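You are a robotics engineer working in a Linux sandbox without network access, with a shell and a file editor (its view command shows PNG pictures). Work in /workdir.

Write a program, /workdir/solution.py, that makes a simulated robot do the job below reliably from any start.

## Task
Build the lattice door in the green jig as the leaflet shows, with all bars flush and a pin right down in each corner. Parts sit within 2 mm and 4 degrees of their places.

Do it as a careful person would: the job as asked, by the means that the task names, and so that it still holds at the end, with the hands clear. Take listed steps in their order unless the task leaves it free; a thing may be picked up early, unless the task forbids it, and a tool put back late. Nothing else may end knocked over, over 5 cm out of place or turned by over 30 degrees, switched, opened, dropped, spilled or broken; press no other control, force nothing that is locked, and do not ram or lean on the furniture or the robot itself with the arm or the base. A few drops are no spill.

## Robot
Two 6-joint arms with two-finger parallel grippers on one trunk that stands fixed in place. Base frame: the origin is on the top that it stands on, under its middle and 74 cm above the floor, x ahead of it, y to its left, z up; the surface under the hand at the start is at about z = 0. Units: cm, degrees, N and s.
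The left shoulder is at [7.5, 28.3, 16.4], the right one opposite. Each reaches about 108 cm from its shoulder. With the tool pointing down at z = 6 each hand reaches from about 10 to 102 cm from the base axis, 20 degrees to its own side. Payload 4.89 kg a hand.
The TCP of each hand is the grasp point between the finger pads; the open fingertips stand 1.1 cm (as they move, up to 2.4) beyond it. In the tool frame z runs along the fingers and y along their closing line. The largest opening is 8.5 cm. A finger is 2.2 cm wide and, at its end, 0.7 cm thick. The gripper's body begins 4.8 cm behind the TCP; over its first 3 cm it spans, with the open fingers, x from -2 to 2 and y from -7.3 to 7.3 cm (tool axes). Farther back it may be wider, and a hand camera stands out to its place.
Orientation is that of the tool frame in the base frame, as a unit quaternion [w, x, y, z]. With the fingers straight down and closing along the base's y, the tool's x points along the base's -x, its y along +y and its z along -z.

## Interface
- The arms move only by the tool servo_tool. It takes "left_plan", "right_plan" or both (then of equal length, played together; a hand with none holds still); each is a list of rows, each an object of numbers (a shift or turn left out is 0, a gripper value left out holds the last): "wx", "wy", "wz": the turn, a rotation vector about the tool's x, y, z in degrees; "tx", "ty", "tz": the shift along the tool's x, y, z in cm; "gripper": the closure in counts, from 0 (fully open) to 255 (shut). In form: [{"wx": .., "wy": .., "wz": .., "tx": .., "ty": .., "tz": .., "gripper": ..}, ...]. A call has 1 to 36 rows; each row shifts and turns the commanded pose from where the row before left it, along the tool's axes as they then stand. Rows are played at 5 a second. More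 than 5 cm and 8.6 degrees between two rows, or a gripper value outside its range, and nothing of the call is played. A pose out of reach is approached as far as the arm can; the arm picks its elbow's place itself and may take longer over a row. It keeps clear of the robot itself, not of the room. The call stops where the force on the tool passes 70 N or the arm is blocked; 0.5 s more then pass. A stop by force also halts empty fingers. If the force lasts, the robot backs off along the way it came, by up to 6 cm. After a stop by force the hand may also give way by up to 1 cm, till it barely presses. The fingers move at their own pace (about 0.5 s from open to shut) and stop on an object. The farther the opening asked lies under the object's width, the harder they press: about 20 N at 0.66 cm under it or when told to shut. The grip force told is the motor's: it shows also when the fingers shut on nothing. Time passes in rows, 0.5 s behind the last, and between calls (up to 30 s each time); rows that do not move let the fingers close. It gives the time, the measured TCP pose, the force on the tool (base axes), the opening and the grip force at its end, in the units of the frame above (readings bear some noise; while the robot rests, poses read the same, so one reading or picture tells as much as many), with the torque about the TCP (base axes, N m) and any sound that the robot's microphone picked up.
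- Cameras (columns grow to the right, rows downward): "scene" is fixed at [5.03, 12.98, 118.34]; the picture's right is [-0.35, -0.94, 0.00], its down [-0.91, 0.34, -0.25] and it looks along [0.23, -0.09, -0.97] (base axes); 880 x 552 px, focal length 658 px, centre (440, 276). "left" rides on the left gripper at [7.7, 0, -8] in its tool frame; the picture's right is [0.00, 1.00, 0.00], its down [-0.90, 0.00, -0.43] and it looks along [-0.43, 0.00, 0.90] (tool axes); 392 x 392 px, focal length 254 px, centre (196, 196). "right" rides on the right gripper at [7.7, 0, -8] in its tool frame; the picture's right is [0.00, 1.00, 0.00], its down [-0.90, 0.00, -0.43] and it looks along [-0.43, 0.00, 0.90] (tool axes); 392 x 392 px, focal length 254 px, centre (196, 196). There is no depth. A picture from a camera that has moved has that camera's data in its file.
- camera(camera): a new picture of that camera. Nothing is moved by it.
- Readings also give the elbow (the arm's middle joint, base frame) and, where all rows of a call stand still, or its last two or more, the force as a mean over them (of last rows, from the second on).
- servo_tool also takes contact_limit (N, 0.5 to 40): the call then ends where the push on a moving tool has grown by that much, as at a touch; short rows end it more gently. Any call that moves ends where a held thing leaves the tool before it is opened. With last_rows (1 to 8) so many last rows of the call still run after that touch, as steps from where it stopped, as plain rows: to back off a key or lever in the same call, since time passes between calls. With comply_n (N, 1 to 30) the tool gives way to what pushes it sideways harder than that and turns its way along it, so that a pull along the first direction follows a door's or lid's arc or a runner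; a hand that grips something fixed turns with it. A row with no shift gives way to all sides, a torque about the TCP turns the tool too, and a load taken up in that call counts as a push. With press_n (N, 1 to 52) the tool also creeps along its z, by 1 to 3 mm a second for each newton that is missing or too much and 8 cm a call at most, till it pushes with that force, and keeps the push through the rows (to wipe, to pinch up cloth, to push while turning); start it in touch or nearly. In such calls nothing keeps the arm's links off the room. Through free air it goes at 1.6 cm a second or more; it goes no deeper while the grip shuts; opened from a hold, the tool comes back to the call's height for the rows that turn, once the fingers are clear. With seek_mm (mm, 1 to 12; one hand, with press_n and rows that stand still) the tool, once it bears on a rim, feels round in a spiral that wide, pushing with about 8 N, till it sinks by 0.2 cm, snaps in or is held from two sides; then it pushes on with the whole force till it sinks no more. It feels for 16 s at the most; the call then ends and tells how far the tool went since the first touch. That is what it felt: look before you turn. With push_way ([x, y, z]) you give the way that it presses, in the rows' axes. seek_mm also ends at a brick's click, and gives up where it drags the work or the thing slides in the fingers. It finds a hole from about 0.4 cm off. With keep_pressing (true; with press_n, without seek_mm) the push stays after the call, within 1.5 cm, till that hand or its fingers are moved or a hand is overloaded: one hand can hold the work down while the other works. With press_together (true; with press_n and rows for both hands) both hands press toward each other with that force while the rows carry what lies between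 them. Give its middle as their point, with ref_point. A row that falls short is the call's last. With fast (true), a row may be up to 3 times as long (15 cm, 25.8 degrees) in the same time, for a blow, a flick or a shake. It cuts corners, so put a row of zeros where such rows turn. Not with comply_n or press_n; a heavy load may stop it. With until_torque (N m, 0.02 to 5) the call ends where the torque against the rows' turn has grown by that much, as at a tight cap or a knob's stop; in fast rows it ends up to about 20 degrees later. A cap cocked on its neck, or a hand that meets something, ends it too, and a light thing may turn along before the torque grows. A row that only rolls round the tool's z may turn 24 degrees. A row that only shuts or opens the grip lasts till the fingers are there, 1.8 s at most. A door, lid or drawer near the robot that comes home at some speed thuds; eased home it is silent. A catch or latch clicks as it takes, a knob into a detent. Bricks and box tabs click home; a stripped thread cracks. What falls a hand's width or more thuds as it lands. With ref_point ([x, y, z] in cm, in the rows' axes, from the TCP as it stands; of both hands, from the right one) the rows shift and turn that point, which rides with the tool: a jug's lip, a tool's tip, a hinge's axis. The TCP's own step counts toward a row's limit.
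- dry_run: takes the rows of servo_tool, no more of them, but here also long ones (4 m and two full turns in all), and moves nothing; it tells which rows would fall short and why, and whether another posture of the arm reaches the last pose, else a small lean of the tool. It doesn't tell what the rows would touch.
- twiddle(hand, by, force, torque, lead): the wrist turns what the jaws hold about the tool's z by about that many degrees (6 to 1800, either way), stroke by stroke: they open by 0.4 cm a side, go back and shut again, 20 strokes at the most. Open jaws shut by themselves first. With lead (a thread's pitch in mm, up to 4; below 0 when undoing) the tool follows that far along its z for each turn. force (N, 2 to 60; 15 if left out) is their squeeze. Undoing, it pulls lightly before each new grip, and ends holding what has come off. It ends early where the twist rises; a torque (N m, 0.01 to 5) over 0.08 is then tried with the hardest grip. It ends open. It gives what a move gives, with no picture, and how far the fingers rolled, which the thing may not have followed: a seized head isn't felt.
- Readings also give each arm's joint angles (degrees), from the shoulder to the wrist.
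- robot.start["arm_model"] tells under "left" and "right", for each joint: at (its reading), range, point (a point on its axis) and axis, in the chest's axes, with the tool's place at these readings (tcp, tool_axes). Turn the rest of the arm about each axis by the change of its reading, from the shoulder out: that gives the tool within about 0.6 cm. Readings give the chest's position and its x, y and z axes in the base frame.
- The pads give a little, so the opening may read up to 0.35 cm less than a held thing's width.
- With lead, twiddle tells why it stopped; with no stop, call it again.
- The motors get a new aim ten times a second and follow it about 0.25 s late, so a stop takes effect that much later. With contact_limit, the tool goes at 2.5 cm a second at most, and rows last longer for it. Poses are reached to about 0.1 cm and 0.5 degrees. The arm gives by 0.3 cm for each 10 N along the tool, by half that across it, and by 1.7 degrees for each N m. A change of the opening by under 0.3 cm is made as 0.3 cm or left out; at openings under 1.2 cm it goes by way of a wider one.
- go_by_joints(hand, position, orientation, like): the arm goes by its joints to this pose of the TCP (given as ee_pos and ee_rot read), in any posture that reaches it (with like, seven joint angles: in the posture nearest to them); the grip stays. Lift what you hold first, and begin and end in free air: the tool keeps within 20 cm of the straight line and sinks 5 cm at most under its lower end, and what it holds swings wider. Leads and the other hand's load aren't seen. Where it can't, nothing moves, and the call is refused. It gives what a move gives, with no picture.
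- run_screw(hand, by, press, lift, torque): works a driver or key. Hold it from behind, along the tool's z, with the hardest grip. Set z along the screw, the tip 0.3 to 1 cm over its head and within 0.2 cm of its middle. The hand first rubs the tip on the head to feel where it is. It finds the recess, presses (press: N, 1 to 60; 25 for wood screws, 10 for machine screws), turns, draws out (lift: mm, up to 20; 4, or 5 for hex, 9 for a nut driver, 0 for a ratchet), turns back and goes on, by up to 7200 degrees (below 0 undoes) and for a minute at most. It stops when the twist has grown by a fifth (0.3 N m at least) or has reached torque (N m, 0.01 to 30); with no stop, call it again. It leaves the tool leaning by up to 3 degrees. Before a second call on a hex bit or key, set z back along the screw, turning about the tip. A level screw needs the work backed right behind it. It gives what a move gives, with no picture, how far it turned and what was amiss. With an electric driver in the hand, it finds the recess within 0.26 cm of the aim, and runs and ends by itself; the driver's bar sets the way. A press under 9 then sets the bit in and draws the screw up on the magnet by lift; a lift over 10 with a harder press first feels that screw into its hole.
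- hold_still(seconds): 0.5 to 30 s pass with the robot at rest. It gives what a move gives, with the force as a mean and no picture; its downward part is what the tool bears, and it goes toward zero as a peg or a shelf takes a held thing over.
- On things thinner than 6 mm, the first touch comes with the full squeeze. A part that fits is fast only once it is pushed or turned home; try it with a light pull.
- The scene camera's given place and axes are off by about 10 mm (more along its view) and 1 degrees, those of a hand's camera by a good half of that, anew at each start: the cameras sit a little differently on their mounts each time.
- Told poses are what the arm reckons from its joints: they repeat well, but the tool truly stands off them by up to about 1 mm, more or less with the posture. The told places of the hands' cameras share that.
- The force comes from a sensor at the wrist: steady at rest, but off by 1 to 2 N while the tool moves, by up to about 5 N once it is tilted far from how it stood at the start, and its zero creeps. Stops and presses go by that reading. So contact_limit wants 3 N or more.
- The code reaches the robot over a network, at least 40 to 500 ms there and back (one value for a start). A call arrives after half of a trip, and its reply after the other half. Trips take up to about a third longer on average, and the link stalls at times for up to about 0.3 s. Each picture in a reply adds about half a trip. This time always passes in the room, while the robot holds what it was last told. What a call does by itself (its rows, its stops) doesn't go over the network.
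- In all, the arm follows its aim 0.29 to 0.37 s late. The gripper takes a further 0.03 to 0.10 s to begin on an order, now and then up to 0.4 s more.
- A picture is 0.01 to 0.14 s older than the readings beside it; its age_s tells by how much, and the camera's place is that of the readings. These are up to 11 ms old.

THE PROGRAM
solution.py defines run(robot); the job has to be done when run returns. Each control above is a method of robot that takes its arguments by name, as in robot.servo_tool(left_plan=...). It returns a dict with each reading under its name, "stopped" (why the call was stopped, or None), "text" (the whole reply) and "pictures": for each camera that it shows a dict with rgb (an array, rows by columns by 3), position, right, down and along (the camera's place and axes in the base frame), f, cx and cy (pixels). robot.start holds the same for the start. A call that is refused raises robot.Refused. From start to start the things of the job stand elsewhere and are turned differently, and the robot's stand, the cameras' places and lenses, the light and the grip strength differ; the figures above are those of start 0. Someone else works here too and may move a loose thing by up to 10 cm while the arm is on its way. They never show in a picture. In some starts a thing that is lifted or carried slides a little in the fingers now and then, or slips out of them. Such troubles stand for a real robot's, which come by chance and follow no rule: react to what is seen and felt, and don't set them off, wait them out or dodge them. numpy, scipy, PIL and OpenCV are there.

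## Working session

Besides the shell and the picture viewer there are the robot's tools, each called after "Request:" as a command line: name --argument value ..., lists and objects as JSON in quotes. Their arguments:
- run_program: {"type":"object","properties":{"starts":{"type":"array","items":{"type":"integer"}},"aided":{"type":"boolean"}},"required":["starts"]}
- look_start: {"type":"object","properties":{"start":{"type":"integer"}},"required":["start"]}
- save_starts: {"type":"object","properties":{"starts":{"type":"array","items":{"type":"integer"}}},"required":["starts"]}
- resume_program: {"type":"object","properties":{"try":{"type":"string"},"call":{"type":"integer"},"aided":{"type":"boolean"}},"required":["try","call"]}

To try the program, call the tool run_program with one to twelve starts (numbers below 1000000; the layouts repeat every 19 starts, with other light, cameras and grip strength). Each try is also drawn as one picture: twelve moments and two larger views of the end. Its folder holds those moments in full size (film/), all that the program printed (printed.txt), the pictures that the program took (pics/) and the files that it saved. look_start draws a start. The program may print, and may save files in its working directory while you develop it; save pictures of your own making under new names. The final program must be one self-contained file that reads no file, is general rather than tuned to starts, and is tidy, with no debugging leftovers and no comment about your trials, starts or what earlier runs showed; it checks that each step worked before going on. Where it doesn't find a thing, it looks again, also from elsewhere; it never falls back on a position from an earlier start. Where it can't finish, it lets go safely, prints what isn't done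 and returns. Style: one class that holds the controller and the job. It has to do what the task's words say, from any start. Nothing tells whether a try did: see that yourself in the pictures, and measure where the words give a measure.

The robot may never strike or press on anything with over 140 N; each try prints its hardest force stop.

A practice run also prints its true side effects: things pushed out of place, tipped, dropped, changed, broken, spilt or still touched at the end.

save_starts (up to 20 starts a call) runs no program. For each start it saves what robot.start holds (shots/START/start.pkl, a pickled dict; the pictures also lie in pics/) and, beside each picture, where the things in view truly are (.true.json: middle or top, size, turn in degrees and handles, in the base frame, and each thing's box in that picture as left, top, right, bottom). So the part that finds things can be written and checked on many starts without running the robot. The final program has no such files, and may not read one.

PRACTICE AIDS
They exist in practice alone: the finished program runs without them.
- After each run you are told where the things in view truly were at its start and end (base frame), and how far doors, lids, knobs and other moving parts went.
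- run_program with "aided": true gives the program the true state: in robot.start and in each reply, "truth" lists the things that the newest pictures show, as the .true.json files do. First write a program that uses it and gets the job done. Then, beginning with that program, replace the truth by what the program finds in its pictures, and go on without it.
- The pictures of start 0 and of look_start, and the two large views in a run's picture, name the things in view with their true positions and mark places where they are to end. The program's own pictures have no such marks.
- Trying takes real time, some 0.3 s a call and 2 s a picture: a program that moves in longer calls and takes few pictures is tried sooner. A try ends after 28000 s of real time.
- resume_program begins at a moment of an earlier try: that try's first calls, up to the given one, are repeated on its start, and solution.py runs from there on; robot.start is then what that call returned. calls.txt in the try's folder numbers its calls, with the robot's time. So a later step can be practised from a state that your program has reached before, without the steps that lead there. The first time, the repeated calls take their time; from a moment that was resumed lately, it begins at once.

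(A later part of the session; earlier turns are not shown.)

```bash
cd /workdir && cat src/a_geometry.py src/b_vision.py
```

```text
"""Builds the lattice door in its jig: stiles, rails, pins, long bars, short bars.

Lengths are in cm and angles in degrees. A pose is a 4 x 4 matrix in the base frame.
All things are found with the hand cameras, which are first calibrated on the jig.
"""
from contextlib import suppress
from itertools import product
from types import SimpleNamespace as Record

import cv2
import numpy as np
from numpy.linalg import inv, norm
from scipy import ndimage
from scipy.spatial import cKDTree
from scipy.spatial.transform import Rotation


# ---------------------------------------------------------------- poses

def rigid(place, rotation):
    pose = np.eye(4)
    pose[:3, :3], pose[:3, 3] = rotation, place
    return pose


def frame(x=0, y=0, z=0, yaw=0, pitch=0, roll=0):
    turn = Rotation.from_euler('ZYX', [yaw, pitch, roll], degrees=True)
    return rigid((x, y, z), turn.as_matrix())


def pose_of(step):
    """The pose for six numbers: a shift and a rotation vector."""
    return rigid(step[:3], Rotation.from_rotvec(step[3:], degrees=True).as_matrix())


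def step_between(start, end):
    """The shift and rotation vector from one pose to another, in the first one's axes."""
    change = inv(start) @ end
    return np.r_[change[:3, 3], Rotation.from_matrix(change[:3, :3]).as_rotvec(degrees=True)]


def placed(pose, points):
    return np.asarray(points) @ pose[:3, :3].T + pose[:3, 3]


def raised(pose, height):
    return frame(z=height) @ pose


def yaw_of(pose):
    return np.degrees(np.arctan2(pose[1, 0], pose[0, 0]))


def wrapped(angle):
    return (angle + 180) % 360 - 180


def unit(vectors):
    return vectors / (norm(vectors, axis=-1, keepdims=True) + 1e-12)


# ---------------------------------------------------------------- shapes

def box(xs, ys, zs):
    return np.sort([xs, ys, zs], axis=1)


def solid(name, colour, blocks, cuts=(), holes=(), spacing=0.25):
    """A shape made of blocks less cuts, with points along its edges and round its holes."""
    boxes = np.round([*blocks, *cuts], 6)
    grid = [np.unique(boxes[:, axis]) for axis in range(3)]
    filled = np.zeros([len(lines) - 1 for lines in grid], bool)
    for number, bounds in enumerate(boxes):
        inside = tuple(slice(*np.searchsorted(grid[axis], bounds[axis])) for axis in range(3))
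        filled[inside] = number < len(blocks)

    edges = []
    for axes in ((0, 1, 2), (1, 2, 0), (2, 0, 1)):
        along, first, second = np.eye(3)[list(axes)]
        a, b, c = (grid[axis] for axis in axes)
        cells = np.pad(filled, 1).transpose(axes)[1:-1]
        for i, j, k in np.ndindex(len(a) - 1, len(b), len(c)):
            around = cells[i, j:j + 2, k:k + 2]
            if around.sum() % 2 == 0:
                continue
            sides = (1 - 2 * np.argwhere(around)[0]) * (around.sum() == 1)
            count = max(1, round((a[i + 1] - a[i]) / spacing))
            for t in a[i] + (np.arange(count) + 0.5) / count * (a[i + 1] - a[i]):
                point = t * along + b[j] * first + c[k] * second
                edges.append((point, along, sides[0] * first, sides[1] * second))
    for centre, angle in product(holes, np.arange(12) * np.pi / 6):
        spoke = np.array([np.cos(angle), np.sin(angle), 0])
        edges.append((centre + 0.42 * spoke, np.cross((0, 0, 1), spoke), np.zeros(3), np.zeros(3)))

    runs = []
    for j, k in np.ndindex(filled.shape[1:]):
        ends = np.flatnonzero(np.diff(np.pad(filled[:, j, k], 1))).reshape(-1, 2)
        runs += [box(grid[0][pair], grid[1][j:j + 2], grid[2][k:k + 2]) for pair in ends]
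    half = np.array([np.abs(lines).max() for lines in grid])
    return Record(name=name, colour=colour, half=half, edges=np.array(edges), boxes=np.array(runs))


def bar(name, colour, size, cuts, holes=()):
    """A bar along x. Its probes are lines on its faces that run into the cuts, with the faces' normals."""
    shape = solid(name, colour, [box(*[(-side / 2, side / 2) for side in size])], cuts, holes)
    probes = []
    for cut, (axis, across), side in product(cuts, ((1, 2), (2, 1)), (0, 1)):
        if abs(cut[axis, side]) > shape.half[axis] - 0.01:
            inner, outer = sorted(cut[0], key=abs)
            for offset in np.arange(cut[across, 0] + 0.2, cut[across, 1] - 0.15, 0.2):
                line = np.zeros((24, 3))
                line[:, 0] = inner + np.sign(outer - inner) * np.linspace(-0.4, 1.65, 24)
                line[:, axis], line[:, across] = cut[axis, side], offset
                probes.append((line, (2 * side - 1) * np.eye(3)[axis]))
    shape.probes, shape.probe_normals = map(np.array, zip(*probes))
    return shape


def slots(places, ys, zs):
    return [box((x - 0.625, x + 0.625), ys, zs) for x in places]


def inside(points, things):
    """Which points lie in one of the things."""
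    within = np.zeros(points.shape[:-1], bool)
    for shape, pose in things:
        local = placed(inv(pose), points)[..., None, :]
        within |= ((local > shape.boxes[..., 0]) & (local < shape.boxes[..., 1])).all(-1).any(-1)
    return within


def spine_of(shape):
    """Points along a part's middle line, as far from its ends as from its sides."""
    axis = np.argmax(shape.half)
    return np.outer(np.linspace(-1, 1, 9) * (shape.half[axis] - shape.half.min()), np.eye(3)[axis])


LONG_BAR_LINES, SHORT_BAR_LINES = (0, -3.8, 3.8), (-4.4, 4.4, -8.4, 8.4)
CORNERS = list(product((-1, 1), repeat=2))

JIG = solid('jig', 'green', [box((-17.2, 17.2), (-12.2, 12.2), (0, 1.2))] + [
    box(np.multiply(xs, u), np.multiply(ys, v), (1.2, top)) for u, v in CORNERS
    for xs, ys, top in (((15.03, 17), (6.4, 12), 2.6), ((11.2, 17), (10.03, 12), 2.6),
                        ((9.8, 11.8), (5.96, 7.36), 1.7))], spacing=0.5)
HOLDER = solid('pin holder', 'wood', [box((-7.7, 7.7), (-1.8, 1.8), (-0.8, 0.8))])
STILE = bar('stile', 'red', (30, 2.6, 1.8),
            slots(SHORT_BAR_LINES, (-1.3, -0.48), (-0.3, 0.9))
            + [box((12.37 * u, 15 * u), (-1.3, 1.3), (0, 0.9)) for u in (-1, 1)],
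            [(13.7, 0, 0), (-13.7, 0, 0)])
RAIL = bar('rail', 'red', (20, 2.6, 1.8),
           slots(LONG_BAR_LINES, (-1.3, -0.48), (-0.3, 0.9))
           + [box((7.37 * u, 10 * u), (-1.3, 1.3), (-0.9, 0)) for u in (-1, 1)],
           [(8.7, 0, 0.9), (-8.7, 0, 0.9)])
LONG_BAR = bar('long bar', 'wood', (26.4, 1.2, 1.2), slots(SHORT_BAR_LINES, (-0.6, 0.6), (0, 0.6)))
SHORT_BAR = bar('short bar', 'wood', (16.4, 1.2, 1.2), slots(LONG_BAR_LINES, (-0.6, 0.6), (-0.6, 0)))
PIN = Record(name='pin', colour='red', half=np.array([0.4, 0.4, 1.6]),
             boxes=np.array([box((-0.3, 0.3), (-0.3, 0.3), (-1.6, 1.6))]),
             rings=np.array([(r * np.cos(a), r * np.sin(a), z * u)
                             for r, z in ((0.4, 1.5), (0.3, 1.6)) for u in (-1, 1)
                             for a in np.arange(32) * np.pi / 16]))

# The leaflet's steps: each part with the pose of its middle in the jig's frame.
STEPS = ([(STILE, frame(0, 8.7, 2.1)), (STILE, frame(0, -8.7, 2.1, yaw=180))]
         + [(RAIL, frame(13.7 * u, 0, 2.1, yaw=-90 * u)) for u in (-1, 1)]
         + [(PIN, frame(13.7 * u, 8.7 * v, 2.8)) for u, v in CORNERS]
         + [(LONG_BAR, frame(0, y, 2.4)) for y in LONG_BAR_LINES]
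         + [(SHORT_BAR, frame(x, 0, 2.4, yaw=90)) for x in SHORT_BAR_LINES])


# ---------------------------------------------------------------- the robot's build

BASES = {'left': np.array([6., 42.]), 'right': np.array([6., -42.])}
SIDES = {'left': 1, 'right': -1}
OTHER = {'left': 'right', 'right': 'left'}
DOWN = frame(pitch=180)
CAMERA_MOUNT = frame(7.7, 0, -8, pitch=-25.48) @ frame(yaw=90)
WIDE_OPEN = 8.53
FINGER_HALF_WIDTH = 1.1


def tip_length(opening):
    """How far the fingertips stand beyond the TCP."""
    return np.interp(opening, (2.2, 3.1, 4.5, 6.5, 8.5), (2.38, 2.32, 2.14, 1.73, 1.06))


def corners_of(bounds):
    return np.array(list(product(*bounds)), float)


def wrist_of(hand, tools):
    """For tool poses, the wrist's distance from the arm's base axis and the arm's heading."""
    offset = tools[..., :2, 3] - 24.2 * tools[..., :2, 2] - BASES[hand]
    radius = norm(offset, axis=-1)
    swing = np.arcsin(np.minimum(13.3 / np.maximum(radius, 1e-6), 1))
    return radius, np.degrees(np.arctan2(offset[..., 1], offset[..., 0]) + SIDES[hand] * swing)


def shoulder_hull(hand, tool):
    """Points whose hull covers the arm's shoulder."""
    across = frame(*BASES[hand], yaw=wrist_of(hand, tool)[1] - 90 * SIDES[hand])
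    ring = np.arange(8) * np.pi / 4
    return placed(across, [(x, 6.5 * np.cos(a), 16.4 + 6.5 * np.sin(a)) for x in (-6, 20) for a in ring])


def gripper_hulls(opening):
    """Sets of points in the tool's frame whose hulls cover what the camera sees of the hand."""
    tip, inner = tip_length(opening), opening / 2
    hulls = [corners_of(((-2, 2.6), (-2.5, 2.5), (-6, -4.8)))]
    for side in (-1, 1):
        end = corners_of(((-1.1, 1.1), (inner, inner + 0.75), (tip,)))
        root = corners_of(((-1.2, 1.2), (inner, inner + 1.1), (tip - 3.7,)))
        knuckle = corners_of(((-2, 2), (inner - 0.3, inner + 3.4), (tip - 5.6, -5.5)))
        hulls += [np.r_[end, root] * (1, side, 1), np.r_[root, knuckle] * (1, side, 1)]
    return hulls


# ---------------------------------------------------------------- pictures

def ramp(values, low, high):
    return np.clip((values - low) / (high - low), 0, 1)


def chroma_of(rgb):
    """The logarithms of red over green and of green over blue."""
    return -np.diff(np.log(rgb + 4), axis=-1)


def colour_cast(rgb):
    """The chroma of the grey table, which fills most of a picture from high up."""
    chroma = chroma_of(cv2.blur(rgb, (5, 5)))[(rgb.mean(2) > 0.7 * np.median(rgb)) & (rgb.max(2) < 245)]
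    cast = np.zeros(2)
    for width in (0.4, 0.25, 0.15, 0.08, 0.05, 0.05):
        near = norm(chroma - cast, axis=1) < width
        if near.any():
            cast = np.median(chroma[near], axis=0)
    return cast


def colour_layers(rgb, cast):
    """The smoothed picture, and maps from 0 to 1 of the colours of the job's things.
    What is burnt out has no hue, but only wood and paper get so bright."""
    smooth = cv2.GaussianBlur(rgb, (0, 0), 0.6)
    red, yellow = np.moveaxis(chroma_of(smooth) - cast, -1, 0).astype(np.float32)
    burnt = ramp(smooth[..., 1], 236, 248)
    lit = ramp(smooth.max(2), 14, 28) * (1 - burnt)
    bright = ramp(smooth.max(2) / np.median(smooth.max(2)), 0.7, 1.1)
    wood = ramp(yellow, 0.06, 0.16) * ramp(yellow - red, 0, 0.05) * ramp(red, -0.12, -0.02) * bright
    return {'rgb': smooth,
            'white': ramp(smooth.min(2), 0, 255) * np.maximum(ramp(-np.hypot(red, yellow), -0.2, -0.12), burnt),
            'green': ramp(-red, 0.1, 0.3) * lit,
            'red': ramp(red, 0.11, 0.26) * ramp(red - yellow, -0.12, -0.02) * lit,
            'reddish': ramp(red, 0.05, 0.13) * ramp(red - yellow, -0.07, -0.01) * lit,
            'wood': np.minimum(wood + burnt, 1)}


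def pixels_of(shot, points):
    """Where points of the base frame show in a picture."""
    local = placed(inv(shot.camera), points)
    return shot.f * local[..., :2] / np.maximum(local[..., 2:], 0.1) + shot.centre


def on_plane(shot, pixels, height):
    """The points at a height that show at these pixels."""
    rays = np.c_[(pixels - shot.centre) / shot.f, np.ones(len(pixels))] @ shot.camera[:3, :3].T
    eye = shot.camera[:3, 3]
    return eye + rays * (height - eye[2]) / np.minimum(rays[:, 2:], -0.05)


def sample(image, pixels):
    order = np.moveaxis(pixels[..., ::-1], -1, 0)
    if image.ndim == 2:
        return ndimage.map_coordinates(image, order, order=1)
    return np.stack([ndimage.map_coordinates(plane, order, order=1) for plane in image.transpose(2, 0, 1)], -1)


def cover(mask, shot, points):
    """Paints the hull of those points that lie before the camera."""
    points = points[placed(inv(shot.camera), points)[:, 2] > 1]
    if len(points):
        cv2.fillConvexPoly(mask, cv2.convexHull(pixels_of(shot, points).round().astype(np.int32)), 1)


def free_view(shot, margin):
    """A map that is 1 where the robot does not cover the picture."""
    covered = np.zeros(shot.layers['rgb'].shape[:2], np.uint8)
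    for hull in gripper_hulls(shot.opening):
        cover(covered, shot, placed(shot.tool, hull))
    cover(covered, shot, shoulder_hull(shot.hand, shot.tool))
    covered[[0, -1]] = covered[:, [0, -1]] = 1
    return (cv2.distanceTransform(1 - covered, cv2.DIST_L2, 3) > margin).astype(np.float32)


def covered_by(shot, things, lowest=0):
    """A map that is 1 where these things show, as far as they lie above a height."""
    covered = np.zeros(shot.free.shape, np.uint8)
    for shape, pose in things:
        for bounds in shape.boxes:
            corners = placed(pose, corners_of(bounds))
            if corners[:, 2].max() > lowest:
                cover(covered, shot, np.maximum(corners, (-np.inf, -np.inf, lowest)))
    return covered


def singled_out(shots, shape, known):
    """Copies of the shots in which the shape's colour is left only to loose things. Their map
    'clear' is 0 where a known thing of that colour shows. Pins are darker than the frame's top
    and the table, and so thin that from afar only a tinge of their colour is left."""
    copies, square = [], np.ones((3, 3))
    alike = [(kind, pose) for kind, pose in known if kind.colour == shape.colour]
    for shot in shots:
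        colour, covered = shot.layers[shape.colour], covered_by(shot, alike)
        if shape.colour == 'wood':
            covered |= covered_by(shot, [thing for thing in known if thing[0] is JIG], 1.5)
        covered = cv2.dilate(covered, square, iterations=2 if shape is PIN else 1)
        if shape is PIN:
            tops = cv2.erode(covered_by(shot, [thing for thing in alike if thing[0] is not PIN], 2.9), square)
            tops &= 1 - cv2.dilate(covered_by(shot, [thing for thing in alike if thing[0] is PIN], 2.9), square)
            red = shot.layers['rgb'][..., 0]
            dark = ramp(-red / (cv2.morphologyEx(red, cv2.MORPH_CLOSE, np.ones((21, 21))) + 1), -0.85, -0.7)
            colour = np.where(tops, colour * dark, np.maximum(colour, shot.layers['reddish'] * dark))
            covered &= 1 - tops
        clear = shot.free * (1 - covered)
        layers = {**shot.layers, shape.colour: np.float32(colour * (1 - covered))}
        copies.append(Record(**{**vars(shot), 'layers': layers, 'clear': clear}))
    return copies


def hidden(points, eye, shape, pose):
    """Which points have the shape between them and the eye."""
    points, eye = placed(inv(pose), points), placed(inv(pose), eye)
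    rays = unit(eye - points)
    rays[np.abs(rays) < 1e-9] = 1e-9
    cuts = (shape.boxes[None] - points[:, None, :, None]) / rays[:, None, :, None]
    enter, leave = cuts.min(3).max(2), cuts.max(3).min(2)
    return (leave - np.maximum(enter, 0) > 0.01).any(1)


# ---------------------------------------------------------------- fitting shapes to pictures

def pin_outline(shot, pose):
    """Points on a pin's outline, with the outline's direction there."""
    pixels = pixels_of(shot, placed(pose, PIN.rings))
    hull = cv2.convexHull(pixels.astype(np.float32), returnPoints=False)[:, 0]
    starts, ends = PIN.rings[hull], PIN.rings[np.roll(hull, -1)]
    counts = np.maximum(1, norm(ends - starts, axis=1) // 0.1).astype(int)
    points = [a + (b - a) * (k + 0.5) / n for a, b, n in zip(starts, ends, counts) for k in range(n)]
    return np.array(points), np.repeat(unit(ends - starts), counts, axis=0)


def visible_edges(shot, shape, pose, outline_only, others):
    """The shape's edge points in view, the edges' directions, and their pixels and normals in the picture."""
    eye = shot.camera[:3, 3]
    if shape is PIN:
        points, ways = pin_outline(shot, pose)
    else:
        points, ways, first, second = shape.edges.transpose(1, 0, 2)
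        sight = placed(inv(pose), eye) - points
        keep = (sight * first).sum(1) * (sight * second).sum(1) < 0 if outline_only else slice(None)
        points, ways = points[keep], ways[keep]
        others = [(shape, pose), *others]
    pixels = pixels_of(shot, placed(pose, points))
    keep = sample(shot.free, pixels) > 0.5
    for other in others:
        keep[keep] = ~hidden(placed(pose, points[keep]), eye, *other)
    points, ways, pixels = points[keep], ways[keep], pixels[keep]
    along = unit(pixels_of(shot, placed(pose, points + 0.01 * ways)) - pixels)
    normals = along[:, ::-1] * (1, -1)
    if outline_only or shape is PIN:
        return points, ways, pixels, normals
    i, j = cKDTree(pixels).query_pairs(4.2, output_type='ndarray').T
    across = np.abs(((pixels[i] - pixels[j]) * normals[i]).sum(1))
    blurred = (across > 0.3) & (across < 3) & (np.abs((along[i] * along[j]).sum(1)) > 0.9)
    keep = ~np.isin(np.arange(len(points)), np.r_[i[blurred], j[blurred]])
    return points[keep], ways[keep], pixels[keep], normals[keep]


def nearest_edges(image, pixels, normals, reach):
    """For each pixel, the offset along its normal to the likeliest edge, and that edge's contrast."""
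    offsets = np.arange(-reach - 1.5, reach + 1.6, 0.5)
    if not len(pixels):
        return np.zeros(0), np.zeros(0)
    lines = pixels[:, None] + offsets[:, None] * normals[:, None]
    along = (normals[:, ::-1] * (1, -1))[:, None]
    profiles = np.mean([cv2.remap(image, (lines + k * along).astype(np.float32), None, cv2.INTER_LANCZOS4,
                                  borderMode=cv2.BORDER_REPLICATE) for k in (-1, 0, 1)], axis=0)
    slopes = norm(np.atleast_3d(profiles[:, 4:] - profiles[:, :-4]), axis=2)
    before, here, after = slopes[:, :-2], slopes[:, 1:-1], slopes[:, 2:]
    peaks = here * ((here >= before) & (here > after))
    best = np.arange(len(pixels)), np.argmax(peaks * np.exp(-(offsets[3:-3] / reach) ** 2), axis=1)
    bend = np.minimum(before[best] - 2 * here[best] + after[best], -1e-6)
    return offsets[3:-3][best[1]] + np.clip(0.25 * (before[best] - after[best]) / bend, -0.5, 0.5), peaks[best]


def edge_errors(shot, shape, pose, layer, reach, others):
    """How far the picture's edges lie off the shape's (px), their weights, and how the shape's
    edges move with a step of the shape and with a step of the camera."""
    points, _, pixels, normals = visible_edges(shot, shape, pose, layer != 'rgb', others)
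    offsets, contrast = nearest_edges(shot.layers[layer], pixels, normals, reach)
    weights = ramp(contrast, 6, 40) if layer == 'rgb' else ramp(contrast, 0.15, 0.5)
    view = inv(shot.camera) @ pose
    seen = placed(view, points)
    slope = np.c_[normals, -(normals * seen[:, :2]).sum(1) / seen[:, 2]] * shot.f / seen[:, 2:]
    own = slope @ view[:3, :3]
    by_shape = np.c_[own, np.radians(np.cross(points, own))]
    by_camera = -np.c_[slope, np.radians(np.cross(seen, slope))]
    return offsets, weights, np.c_[by_shape, by_camera]


def fit(shots, shape, guess, spread, stages, others=(), mount_spread=None):
    """The pose near the guess that lays the shape's edges on those of the pictures.

    The spread tells how far each of the pose's six numbers may be off, in the shape's axes. A stage
    is a layer and a reach in pixels. With mount_spread the shots' cameras are corrected, too.
    """
    pose = guess
    stiffness = 1 / np.r_[spread, mount_spread or ()] ** 2
    for layer, reach in stages:
        parts = [edge_errors(shot, shape, pose, layer, reach, others) for shot in shots]
        offsets, weights, slopes = (np.concatenate(part) for part in zip(*parts))
        slopes = slopes[:, :len(stiffness)]
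        so_far = np.r_[step_between(guess, pose), step_between(shots[0].tool @ CAMERA_MOUNT, shots[0].camera)]
        change = np.zeros(len(stiffness))
        for scale in np.geomspace(reach, max(reach / 4, 0.4), 6):
            trust = weights / (1 + ((offsets - slopes @ change) / scale) ** 2) ** 2
            change = np.linalg.solve(slopes.T * trust @ slopes + np.diag(stiffness),
                                     slopes.T * trust @ offsets - stiffness * so_far[:len(stiffness)])
        pose = pose @ pose_of(change[:6])
        for shot in shots if mount_spread else ():
            shot.camera = shot.camera @ pose_of(change[6:])
    return pose


def agreement(shots, shape, pose, others=()):
    """For the shape's edge points in view, from 0 to 1, whether the pictures show an edge there:
    those of its lengthwise edges, and those of the crosswise edges in each half."""
    found, groups, axis = [], [], np.argmax(shape.half)
    for shot in shots:
        points, ways, pixels, normals = visible_edges(shot, shape, pose, False, others)
        offsets, contrast = nearest_edges(shot.layers['rgb'], pixels, normals, 1.5)
        found += list(ramp(contrast, 5, 12) * ramp(-np.abs(offsets), -1.2, -0.6))
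        groups += list((np.abs(ways[:, axis]) < 0.7) * (1 + (points[:, axis] > 0)))
    return [np.array(found)[np.array(groups) == group] for group in range(3)]


def share_seen(shots, shape, pose, others=()):
    """The share of the shape's edges in view that the pictures bear out."""
    found = np.concatenate(agreement(shots, shape, pose, others))
    return found.sum() / max(len(found), 40)


def score_of(shots, shape, pose, others=(), unseen=0.5):
    """That share, but for a bar no more than the share in the worst group of edges."""
    groups = [] if shape is PIN else agreement(shots, shape, pose, others)
    shares = [group.mean() if len(group) > 2 else unseen for group in groups]
    return min([share_seen(shots, shape, pose, others), *shares])


def cuts_seen(shot, shape, pose, others):
    """How much a picture speaks for a bar's notches and laps being where the pose has them."""
    eye, lines = shot.camera[:3, 3], placed(pose, shape.probes)
    pixels = pixels_of(shot, lines)
    facing = (unit(eye - lines[:, 12]) * (shape.probe_normals @ pose[:3, :3].T)).sum(1)
    keep = (facing > 0.3) & (sample(shot.free, pixels).min(1) > 0.5)
    for other in others:
        keep[keep] = ~hidden(lines[keep, 0], eye, *other)
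    colours = sample(shot.layers['rgb'], pixels[keep])
    steps = norm(colours[:, 3:] - colours[:, :-3], axis=2).max(1) / (colours[:, :3].mean((1, 2)) + 20)
    return 0.2 * facing[keep] ** 3 @ (ramp(steps, 0.15, 0.45) - 0.5)


def merit_of(shots, shape, pose, others=()):
    """What speaks for a bar's pose: its cuts, and the share of its lengthwise edges that are seen."""
    lengthwise = agreement(shots, shape, pose, others)[0]
    return sum(cuts_seen(shot, shape, pose, others) for shot in shots) + 3 * lengthwise.sum() / max(len(lengthwise), 20)


def coarse_to_fine(shape, reach):
    """Stages for a fit that begins up to so many pixels off."""
    coarse = [(shape.colour, r) for r in (24, 24, 12, 12, 6, 6, 4) if r <= reach]
    return coarse + [('rgb', r) for r in (3, 2, 1.5, 1.5)]
```

```bash
cd /workdir && cat src/c_find.py src/d_motion.py
```

```text
# ---------------------------------------------------------------- finding things

CELL = 0.2


def ground_grid(middle, radius, height, yaw=0):
    steps = np.arange(-radius, radius + CELL / 2, CELL)
    cells = np.stack(np.broadcast_arrays(steps[:, None], steps[None], 0.), -1)
    return placed(frame(middle[0], middle[1], height, yaw), cells)


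def top_view(shots, colour, cells):
    """For each cell, from -1 to 1, whether the pictures show the colour there; 0 if none shows it."""
    total, weight = np.zeros(cells.shape[:2]), np.full(cells.shape[:2], 1e-9)
    for shot in shots:
        pixels = pixels_of(shot, cells).astype(np.float32)
        steepness = unit(shot.camera[:3, 3] - cells)[..., 2]
        share = cv2.remap(shot.clear, pixels, None, cv2.INTER_NEAREST) * steepness ** 6
        total += share * (2 * cv2.remap(shot.layers[colour], pixels, None, cv2.INTER_LINEAR) - 1)
        weight += share
    return (total / weight).astype(np.float32)


def find_jig(shots):
    """The rough pose of the green plate, or None."""
    cells = ground_grid((35, 0), 55, 1.2)
    green = cv2.morphologyEx(np.uint8(top_view(shots, 'green', cells) > 0), cv2.MORPH_OPEN, np.ones((7, 7)))
    labels, count = ndimage.label(green)
    for label in range(1, count + 1):
        (x, y), sides, angle = cv2.minAreaRect(cells[labels == label][:, :2].astype(np.float32))
        if np.abs(np.sort(sides)[::-1] - 2 * JIG.half[:2]).max() < 2.5:
            return frame(x, y, yaw=(angle + 90 * (sides[1] > sides[0])) % 180)
    return None


def find_leaflet(shots, jig):
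    """The frame in the middle of the white leaflet's lower edge, beyond the jig; or None."""
    best, leaflet = 0.25, None
    for yaw in range(-16, 17, 2):
        cells = placed(frame(jig[0, 3], jig[1, 3], yaw=yaw), np.stack(np.broadcast_arrays(
            np.arange(13, 36, 0.5)[:, None], np.arange(-45, 45, 1.), 0.), -1))
        votes, seen = np.zeros((2, len(cells) - 3, cells.shape[1]))
        for shot in shots:
            pixels = pixels_of(shot, cells)
            white, free = sample(shot.layers['white'], pixels), sample(shot.free, pixels)
            counted = free[3:] * free[:-3] * (white[:-3] > 0.15)
            votes += counted * (2 * ramp(white[3:] / (white[:-3] + 0.01), 1.05, 1.2) - 1)
            seen += counted
        score = ndimage.uniform_filter(votes / np.maximum(seen, 1), (3, 42), mode='constant')
        row, column = np.unravel_index(score.argmax(), score.shape)
        if score.max() > best:
            best, leaflet = score.max(), frame(*cells[row + 1, column, :2], yaw=yaw)
    return leaflet


def find_bars(shots, shape, middle, radius):
    """Rough poses of bars of this shape round a place, with scores, the likeliest first."""
    cells = ground_grid(middle, radius + shape.half[0], 2 * shape.half[2])
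    view = top_view(shots, shape.colour, cells)
    size, centre = len(view), (len(view) - 1) / 2
    length, width = (2 * np.round(shape.half[:2] / CELL - 0.51).astype(int) + 1).tolist()
    best, best_yaw = np.full(view.shape, -1, np.float32), np.zeros(view.shape)
    for yaw in np.arange(-90, 90, 2):
        turn = cv2.getRotationMatrix2D((centre, centre), -float(yaw), 1)
        turned = cv2.warpAffine(view, turn, (size, size))
        strips, stubs = (cv2.blur(np.maximum(turned, 0), sides) for sides in ((3, length), (width, 11)))
        beside = sum(np.roll(strips, u * (width // 2 + 3), 1) for u in (-1, 1))
        beyond = sum(np.roll(stubs, u * (length // 2 + 12), 0) for u in (-1, 1))
        score = cv2.blur(turned, (width, length)) - 0.4 * beside - 0.15 * beyond
        score = cv2.warpAffine(score, turn, (size, size), flags=cv2.WARP_INVERSE_MAP | cv2.INTER_LINEAR)
        best_yaw[score > best] = yaw
        best = np.maximum(best, score)
    found = []
    while best.max() > 0.15 and len(found) < 10:
        at = np.unravel_index(best.argmax(), best.shape)
        pose = frame(*cells[at][:2], shape.half[2], best_yaw[at])
        found.append((best[at], pose))
        along, across, _ = np.abs(np.moveaxis(placed(inv(pose), cells), -1, 0))
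        alike = np.abs(wrapped(2 * (best_yaw - best_yaw[at]))) < 30
        best[alike & (along < 2 * shape.half[0] - 3) & (across < shape.half[1] + 0.5 + along / 12)] = -1
        best[np.hypot(along, across) < 1] = -1
    return found


def find_holders(shots, known):
    """The wooden blocks that pins stand in, with their poses."""
    shots = singled_out(shots, HOLDER, known)
    return [(HOLDER, fit(shots, HOLDER, rough, (1, 1, 0.003, 0.03, 0.03, 2), coarse_to_fine(HOLDER, 6)))
            for score, rough in find_bars(shots, HOLDER, (35, 0), 68) if score > 0.65]


def find_pins(shots, middle, radius):
    """Rough poses of pins round a place, with scores, the likeliest first."""
    spots = []
    for shot in shots:
        labels, _ = ndimage.label(cv2.blur(shot.layers['red'] * shot.clear, (3, 3)) > 0.55)
        for pixels in ndimage.value_indices(labels, ignore_value=0).values():
            place = on_plane(shot, np.mean(pixels, axis=1)[None, ::-1], 2)[0]
            area = len(pixels[0]) * (placed(inv(shot.camera), place)[2] / shot.f) ** 2
            if 0.12 < area < 6 and len(pixels[0]) > 5 and norm(place[:2] - middle) < radius:
                spots.append(place)
    found = []
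    for spot in spots:
        cells = ground_grid(spot, 1.6, 0)
        scores = cv2.blur(np.dstack([top_view(shots, 'red', cells + (0, 0, z)) for z in (0.4, 1.6, 2.6, 3.5)]), (3, 3))
        row, column, _ = np.unravel_index(scores.argmax(), scores.shape)
        found.append(((scores.max() + 1) / 2, frame(*cells[row, column, :2], PIN.half[2])))
    distinct = []
    for score, pose in sorted(found, key=lambda pair: -pair[0]):
        if all(norm(pose[:2, 3] - other[:2, 3]) > 2 for _, other in distinct):
            distinct.append((score, pose))
    return distinct


def find_parts(shots, shape, middle, radius):
    return find_pins(shots, middle, radius) if shape is PIN else find_bars(shots, shape, middle, radius)


def mismatch(shape, first, second):
    """How much two poses of a part differ as seen from above, as a length."""
    turn = 0 if shape is PIN else abs(wrapped(2 * (yaw_of(first) - yaw_of(second)))) / 2
    return norm(first[:2, 3] - second[:2, 3]) + turn / 4


def rolled(spread, roll):
    """A spread as it reads in the axes of a bar that is rolled by a multiple of 90 degrees."""
    return np.take(spread, (0, 2, 1, 3, 5, 4)) if roll % 180 else spread


def fit_any_face(shots, shape, guess, spread, reach, others=(), on_table=False):
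    """The pose of a bar near a guess, on whichever face and end for end."""
    poses = []
    for roll, turn in product((0, 90, 180, 270), (0, 180)):
        start = guess @ frame(yaw=turn, roll=roll)
        if on_table:
            start[2, 3] = shape.half[1 if roll % 180 else 2]
        poses.append(fit(shots, shape, start, rolled(spread, roll), coarse_to_fine(shape, reach), others))
    return max(poses, key=lambda pose: merit_of(shots, shape, pose, others))


def resting_bar(shots, shape, rough, known):
    """The pose of a bar that lies flat on the table near a rough pose."""
    guesses = [frame(*rough[:3, 3], yaw_of(rough)) @ frame(x=shift) for shift in (-0.45, 0, 0.45)]
    poses = [fit_any_face(shots, shape, guess, (1, 1, 0.003, 0.03, 0.03, 2), 6, known, on_table=True)
             for guess in guesses]
    return max(poses, key=lambda pose: merit_of(shots, shape, pose, known) + 2 * score_of(shots, shape, pose, known))


def held_bar(shot, shape, guess):
    """The pose of a bar in the fingers, where it may have slid down or tipped about their closing line.
    One that has hardly tipped cannot have slid lengthwise."""
    roll = 90 * (abs(guess[:3, 2] @ shot.tool[:3, 1]) > 0.7)
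    pads = shot.tool @ frame(z=tip_length(0) - 0.5)
    starts = [raised(pads @ frame(pitch=pitch) @ inv(pads) @ guess, -drop)
              for drop, pitch in product((0, 0.7), range(-28, 29, 4))]
    slid = max((fit([shot], shape, start, rolled((0.1, 0.1, 0.4, 0.1, 3, 0.5), roll), coarse_to_fine(shape, 12))
                for start in starts), key=lambda pose: share_seen([shot], shape, pose))
    if slid[:3, 0] @ guess[:3, 0] > np.cos(np.radians(6)):
        start = slid @ frame(x=(inv(slid) @ pads - inv(guess) @ pads)[0, 3])
        slid = fit([shot], shape, start, rolled((0.005, 0.1, 0.4, 0.1, 3, 0.5), roll), coarse_to_fine(shape, 6))
    firm = fit([shot], shape, guess, rolled((0.03, 0.1, 0.01, 0.1, 0.05, 0.5), roll), coarse_to_fine(shape, 6))
    return slid if share_seen([shot], shape, slid) > share_seen([shot], shape, firm) + 0.12 else firm


def propped_bar(shots, shape, rough, known):
    """The pose of a bar that lies on other things, from views of different sides."""
    ends = pixels_of(shots[0], placed(rough, np.outer((-1, 1), (shape.half[0], 0, 0)) + (0, 0, shape.half[2])))
    levels = [on_plane(shots[0], ends, height) for height in np.arange(0.6, 7, 0.3)]
    pairs = np.array([(first[0], second[1]) for first, second in product(levels, repeat=2)])
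    lines = np.linspace(pairs[:, 0], pairs[:, 1], 40, axis=1)
    shown = np.mean([top_view([shot], shape.colour, lines) for shot in shots[1:]], axis=(0, 2))
    start, end = pairs[shown >= shown.max() - 0.03].mean(0)
    x, y, z = unit(end - start)
    guess = frame(*(start + end) / 2, np.degrees(np.arctan2(y, x)), -np.degrees(np.arcsin(z)))
    return fit_any_face(shots, shape, guess, (1, 0.5, 0.5, 10, 3, 3), 12, known)


def pin_pose(middle, axis):
    """A pin's pose with its z along the axis, pointing up, and its y level."""
    x, y, z = unit(axis) * np.copysign(1, axis[2])
    return frame(*middle, np.degrees(np.arctan2(y, x)), np.degrees(np.arccos(min(z, 1))))


def resting_pin(shots, rough, known):
    """The pose of a pin near a rough pose, from views of different sides; or None."""
    steps = np.arange(-3, 3.01, 0.12)
    voxels = np.stack(np.meshgrid(steps, steps, steps[4:] + 2.6, indexing='ij'), -1) + (*rough[:2, 3], 0)
    red = np.min([sample(shot.layers['red'] * shot.clear, pixels_of(shot, voxels)) for shot in shots], axis=0) > 0.4
    red[red] = ~inside(voxels[red], known)
    labels, _ = ndimage.label(red)
    clouds = [voxels[labels == label] for label in np.flatnonzero(np.bincount(labels.ravel()) > 150) if label]
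    scored = []
    for cloud in sorted(clouds, key=len)[-3:]:
        middle = cloud.mean(0)
        axis = np.linalg.svd(cloud - middle, full_matrices=False)[2][0]
        level = min((0.4, 1.6, 3, 3.4), key=lambda height: abs(height - middle[2]))
        guesses = [(0.12, frame(*middle[:2], z), (0.5, 0.5, 0.02, 0.1, 0.1, 0.01)) for z in (1.6, 2, 2.8)]
        guesses += [(0.08, pin_pose((*middle[:2], level), axis * (1, 1, 0.001)), (0.02, 0.5, 0.5, 15, 0.1, 0.01)),
                    (0, pin_pose(middle, axis), (0.5, 0.5, 0.5, 15, 15, 0.01))]
        for bonus, guess, spread in guesses:
            pose = fit(shots, PIN, guess, spread, coarse_to_fine(PIN, 6), known)
            pose = pin_pose(pose[:3, 3], pose[:3, 2])
            away = norm(pose[:2, 3] - rough[:2, 3])
            scored.append((score_of(shots, PIN, pose, known) + bonus - away / 20, pose))
    return max(scored, key=lambda pair: pair[0])[1] if scored else None


# ---------------------------------------------------------------- planning moves

def unwound(hand, tool):
    """A tool pose as its place, its yaw as the wrist's joint has to reach it, and its lean."""
    *_, z, w = Rotation.from_matrix((tool @ DOWN)[:3, :3]).as_quat()
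    heading = wrist_of(hand, tool)[1]
    yaw = heading + wrapped(np.degrees(2 * np.arctan2(z, w)) - heading)
    lean = step_between(frame(yaw=yaw), tool @ DOWN)[3:5]
    return np.r_[tool[:3, 3], yaw, lean]


def wound(states):
    """The tool poses for rows of such six numbers."""
    turns = (Rotation.from_euler('z', states[:, 3:4], degrees=True)
             * Rotation.from_rotvec(np.c_[states[:, 4:], np.zeros(len(states))], degrees=True))
    tools = np.tile(np.eye(4), (len(states), 1, 1))
    tools[:, :3, :3], tools[:, :3, 3] = turns.as_matrix(), states[:, :3]
    return tools @ DOWN


def path_through(states, stride=4.0, turn=8.0):
    """Tool poses, one for each row, from the first state on through the others."""
    dense = []
    for start, end in zip(states, states[1:]):
        change = end - start
        count = int(np.ceil(max(norm(change[:3]) / stride, norm(change[3:]) / turn, 1e-3)))
        dense += list(np.linspace(start, end, count + 1)[1:])
    return wound(np.array(dense))


def rows_for(start, tools):
    steps = [step_between(a, b) for a, b in zip([start, *tools], tools)]
    return [dict(zip(('tx', 'ty', 'tz', 'wx', 'wy', 'wz'), step.tolist())) for step in steps]


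def hand_balls(opening, camera=2.3):
    """Balls (x, y, z, radius) in the tool's frame that stand for the hand; the first four are the fingertips."""
    side, tip = opening / 2, tip_length(opening)
    pairs = [(0.9, side + 0.3, tip - 0.2, 0.2), (-0.9, side + 0.3, tip - 0.2, 0.2), (0, side + 1.2, -3, 1.7),
             (0, max(side + 1.3, 3.8), -6.5, 2.3), (8, 1, -9.5, camera)]
    trunk = [(0, 0, z, radius) for z, radius in ((-11, 5.2), (-15, 4.3), (-19, 4.3), (-24, 4.3))]
    return np.array([(x, u * y, z, radius) for x, y, z, radius in pairs for u in (-1, 1)] + trunk)


def balls_of(opening, load):
    """Balls in the tool's frame that stand for the hand and what it holds."""
    if load is None:
        return hand_balls(opening)
    middles = placed(load.held, spine_of(load.shape))
    return np.r_[hand_balls(opening), np.c_[middles, np.full(len(middles), load.shape.half.min())]]


def gap_to_rod(points, start, end, radius):
    start, way = np.asarray(start), np.subtract(end, start)
    share = np.clip(((points - start) * way).sum(-1) / (way * way).sum(-1), 0, 1)
    return norm(points - start - share[..., None] * way, axis=-1) - radius


def gap_to_stand(points):
    """Distances from points to the arms' bases and the camera mast."""
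    rods = [((*base, 0), (*base, 17), 7) for base in BASES.values()]
    rods += [((0, 0, 0), (0, 0, 8), 4.5), ((-11, 0, 12), (5.5, 0, 12), 3), ((0, -2.7, 11), (-16, -2.7, 78), 2)]
    return np.min([gap_to_rod(points, *rod) for rod in rods], axis=0)


def slack(hand, tools, opening):
    """For each tool pose, how far the arm is from folding up, stretching out or being held off the robot."""
    radius, heading = wrist_of(hand, tools)
    ahead = np.c_[np.cos(np.radians(heading)), np.sin(np.radians(heading))]
    tcp, fingers = tools[:, :3, 3], tools[:, :3, 2]
    wrist = tcp - 24.2 * fingers
    link = 10 * unit(np.c_[-fingers[:, 2], (fingers[:, :2] * ahead).sum(1)])
    forearm = np.c_[np.sqrt(np.maximum(radius ** 2 - 13.3 ** 2, 0)), wrist[:, 2]] - link
    span = norm(forearm - (0, 16.4), axis=1)

    balls = hand_balls(opening, camera=0.9)
    points = carried(tools, balls)
    shoulder = np.c_[BASES[hand] + 13.3 * SIDES[hand] * ahead[:, ::-1] * (1, -1), np.full(len(tools), 16.4)]
    body = np.min([norm(points - shoulder[:, None], axis=2) - 8.8]
                  + [gap_to_rod(points, (*base, 0), (*base, 15.6), 9.4) for base in BASES.values()], axis=0)
    axis, mirror = np.linspace(tcp, wrist, 5), np.array([1, -SIDES[hand], 1])
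    parked = [gap_to_rod(axis, mirror * (7.2, 28, 16), mirror * (7.2, 28, 58), 14).min(0),
              gap_to_rod(axis, mirror * (51, 33, 58), mirror * (51, 33, 82), 12).min(0)]
    return np.min([span - 15.15, 81 - span, forearm[:, 1] - 9, (body - balls[:, 3]).min(1), *parked], axis=0)


def gap_to_leaflet(leaflet, points):
    """Distances from points to the leaning leaflet, whose frame lies in the middle of its lower edge."""
    back, side, up = np.moveaxis(placed(inv(leaflet), points), -1, 0)
    return np.max([0.5 * up - 0.866 * back, np.abs(side) - 21, up - 26.5], axis=0)


def carried(tools, points):
    """Points of the tool's frame in the base frame, a row for each tool pose."""
    return np.einsum('nij,mj->nmi', tools[:, :3, :3], points[:, :3]) + tools[:, None, :3, 3]


def lowest(tools, balls):
    return (carried(tools, balls)[..., 2] - balls[:, 3]).min(1)


def room(hand, tools, opening, load, leaflet):
    """For each tool pose, how much room is left round the hand and its load, and within the arm's reach."""
    balls = balls_of(opening, load)
    points = carried(tools, balls)
    gaps = np.minimum(gap_to_stand(points), gap_to_leaflet(leaflet, points)) - balls[:, 3]
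    return np.minimum(gaps.min(1), slack(hand, tools, opening))


def route(hand, start, goal, caution, room_at):
    """The tool poses of the way from start to goal that is best in time and, with some caution, in room."""
    first, last = unwound(hand, start), unwound(hand, goal)
    ways = [[first, last]]
    for x, y, shares in product(range(16, 57, 8), range(-72, 73, 8), ((0, 0), (0, 1), (0.5, 0.5), (1, 1))):
        ways.append([first, *(np.r_[x, y, (first + share * (last - first))[2:]] for share in shares), last])

    def duration(way):
        changes = np.diff(way, axis=0)
        return np.hypot(norm(changes[:, :3], axis=1) / 4, norm(changes[:, 3:], axis=1) / 8).sum()

    ends = room_at(np.array([start, goal])).min()
    best_cost, best_way = np.inf, None
    for way in sorted(ways, key=duration):
        if duration(way) > best_cost:
            break
        rooms = room_at(path_through(way, 2, 5))
        cost = (duration(way) + 100 * max(min(1.5, ends - 0.2) - rooms.min(), 0)
                + caution * (np.maximum(5 - rooms, 0) ** 2).sum())
        if cost < best_cost:
            best_cost, best_way = cost, way
    return path_through(best_way)


def view_pose(target, distance, yaw, pitch):
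    """The tool pose from which the camera has the target in the middle of its picture."""
    return frame(*target, yaw, pitch) @ DOWN @ rigid(-placed(CAMERA_MOUNT, (0, 0, distance)), np.eye(3))


def twist_of(hand, tools):
    """How far the wrist's last joint is turned."""
    upright = tools @ DOWN
    yaws = np.arctan2(upright[..., 1, 0] - upright[..., 0, 1], upright[..., 0, 0] + upright[..., 1, 1])
    return wrapped(np.degrees(yaws) - wrist_of(hand, tools)[1])


def awkwardness(hand, tools, opening, leaflet):
    """For each tool pose, a cost that grows as room gets tight, the wrist nears its stop or the hand lies flat."""
    tight = np.maximum(2 - room(hand, tools, opening, None, leaflet), 0)
    tight += np.maximum(3.7 - lowest(tools, hand_balls(opening)[4:]), 0)
    twist = np.abs(twist_of(hand, tools))
    return tight + tight ** 2 + twist / 150 + np.maximum(twist - 165, 0) * 5 + 100 * (tools[:, 2, 2] > -0.55)


# ---------------------------------------------------------------- grasps

def pinch(x, height, yaw, pitch):
    """The tool's pose in a part's frame, with the fingertips at x toward the camera and at a height."""
    return frame(yaw=yaw) @ frame(-x, 0, height, pitch=pitch) @ DOWN @ frame(z=-tip_length(0))


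def corner_drop(pitch):
    return FINGER_HALF_WIDTH * abs(np.sin(np.radians(pitch)))


def bar_grasps(shape):
    """Ways to hold a bar by any face, each with its cost.
    Unless the face is its top, room is left for a second hand."""
    steps = np.r_[0, 1.9, 4, 5.9, np.arange(8, shape.half[0], 2)]
    for roll, x, pitch, yaw in product((0, 90, 180, 270), np.unique([steps, -steps]),
                                       (0, 10, -10, 24, -24, 36, -36), (0, 180)):
        height = 0.2 - shape.half[1 if roll % 180 else 2] + corner_drop(pitch)
        cost = abs(abs(x) - 4 * (roll != 0)) / 2 + abs(pitch) / 10 + 3 * (roll == 180)
        yield cost, frame(roll=roll) @ pinch(x, height, yaw, pitch)


def pin_grasps():
    """Ways to hold a pin by either end, or across its middle or end to end as it lies, each with its cost."""
    choices = [(0, 0.45, pitch) for pitch in (0, 12, 24, 36, 48)]
    choices += [(0, height, 48) for height in (0.8, 0.1, -0.1, -0.3)]
    choices += [(0, 0.8, 36), (0.25, 0.3, 36), (0.5, 0.3, 48)]
    for (x, height, pitch), u, yaw, end in product(choices, (1, -1), range(0, 360, 15), (0, 180)):
        if pitch or u == 1:
            cost = pitch / 10 + 2 * x + max(4 * (0.45 - height), 10 * (height - 0.45))
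            yield cost, frame(roll=end) @ pinch(-u * x, height, yaw, u * pitch)
    choices = [(0, 0)] + [(0.8 * u, pitch * u) for pitch in (0, 16, 28, 42) for u in (1, -1)]
    for (x, pitch), yaw in product(choices, (0, 90, 180, 270)):
        yield abs(x) + abs(pitch) / 6, frame(pitch=-90) @ pinch(x, corner_drop(pitch) - 0.27, yaw, pitch)


def width_in(shape, grasp):
    """How wide a part is between the fingers."""
    return 2 * shape.half[np.argmax(np.abs(grasp[:3, 1]))]


def can_seat(shape, grasp):
    """Whether a part held like this can go into its place. A short bar's fingers go between the long bars."""
    if shape is PIN:
        return abs(grasp[2, 2]) > 0.5
    along = abs(placed(grasp, (0, 0, tip_length(0)))[0])
    if shape is SHORT_BAR:
        return grasp[2, 2] < -0.98 and min(abs(along - 1.9), abs(along - 5.9)) < 0.35
    return grasp[2, 2] < -0.7 and along < min(shape.half[0] - 5.3, 8.5)


def by_its_top(grasp):
    """Whether a bar is held from the face that has to be up."""
    return grasp[2, 2] < -abs(grasp[1, 2])


def grasps_of(shape):
    """All ways to hold a part, as the tool's poses in its frame, with their costs and widths."""
    costs, grasps = map(np.array, zip(*(pin_grasps() if shape is PIN else bar_grasps(shape))))
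    costs = costs + [0 if can_seat(shape, grasp) else 10 for grasp in grasps]
    return grasps, costs, np.array([width_in(shape, grasp) for grasp in grasps])


def equal_places(shape, place):
    """The poses of a part that fill its place equally well."""
    count = 24 if shape is PIN else 2 if shape.colour == 'wood' else 1
    ends = (0, 180) if shape is PIN else (0,)
    return np.array([place @ frame(yaw=360 * k / count, roll=end) for k in range(count) for end in ends])


def finger_points(opening):
    """Points in the tool's frame that fill the ends of the open fingers."""
    heights = np.linspace(0, 3, 13)
    return np.array([(x, side * (opening / 2 + share * thickness), tip_length(opening) - height)
                     for height, thickness in zip(heights, np.interp(heights, (1, 1.7, 3), (0.85, 1.4, 2.1)))
                     for x, side, share in product(np.linspace(-1.2, 1.2, 5), (-1, 1), (0.05, 0.5, 1))])


def obstruction(tools, opening, shots, known):
    """For each tool pose, a cost that grows as the open fingers meet the table, known things or seen ones."""
    fingers = carried(tools, finger_points(opening))
    blocked = inside(fingers, known)
    surely = blocked.any(1)
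    for colour, top in (('red', 1.8), ('wood', 1.2), ('red', 3), ('wood', 2)):
        spots = fingers * (1, 1, 0) + (0, 0, top)
        shown = np.min([top_view([shot], colour, spots) for shot in shots], axis=0) > 0
        blocked |= shown & (fingers[..., 2] < top + 0.1) & (top < 2 or len(shots) > 1)
    return 18 * surely + 120 * blocked.mean(1) + 100 * np.maximum(0.05 - fingers[..., 2].min(1), 0)


def rise_for(pose):
    """How far a part has to come straight up, since it may sit in something."""
    return 2 * (pose[2, 3] > 1.8)


def likeness(tools, tool):
    """For each tool pose, from 0 to 1, how nearly the fingers stand as they do at another, either way round."""
    gaps = [norm(tools[:, :3] - (tool @ frame(yaw=turn))[:3], axis=(1, 2)) for turn in (0, 180)]
    return 1 / (1 + np.min(gaps, axis=0) ** 2)


def meeting_pose(giver, own, other):
    """The pose in which a bar is passed on: pointing ahead, each hand's grasp leaning to its own side."""
    first, second = (unit(-grasp[:3, 2] * (0, 1, 1)) for grasp in (own, other))
    up, left = unit(first + second), SIDES[giver] * unit(first - second)
    return rigid((33, 0, 9), [np.cross(left, up), left, up])


def wiggle(radius, swing, rounds):
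    """Offsets that feel round a place in growing circles while swinging about the vertical."""
    count = 6 * rounds
    angles, sizes = np.arange(1, count + 1) * 2 * np.pi / 6.4, np.linspace(0.5, 1, count)
    return [frame(s * radius * np.cos(a), s * radius * np.sin(a), yaw=s * swing * np.sin(0.62 * a))
            for a, s in zip(angles, sizes)] + [np.eye(4)]


def grip(opening):
    """A row that sets the fingers to an opening."""
    return {'gripper': round(255 * (1 - min(opening / WIDE_OPEN, 1)))}


def standoff(tool, least=3):
    """The pose, back along the fingers, from which a grasp is approached."""
    return tool @ frame(z=-max(least, (4.8 - lowest(tool[None], hand_balls(0))[0]) / max(-tool[2, 2], 0.5)))
```

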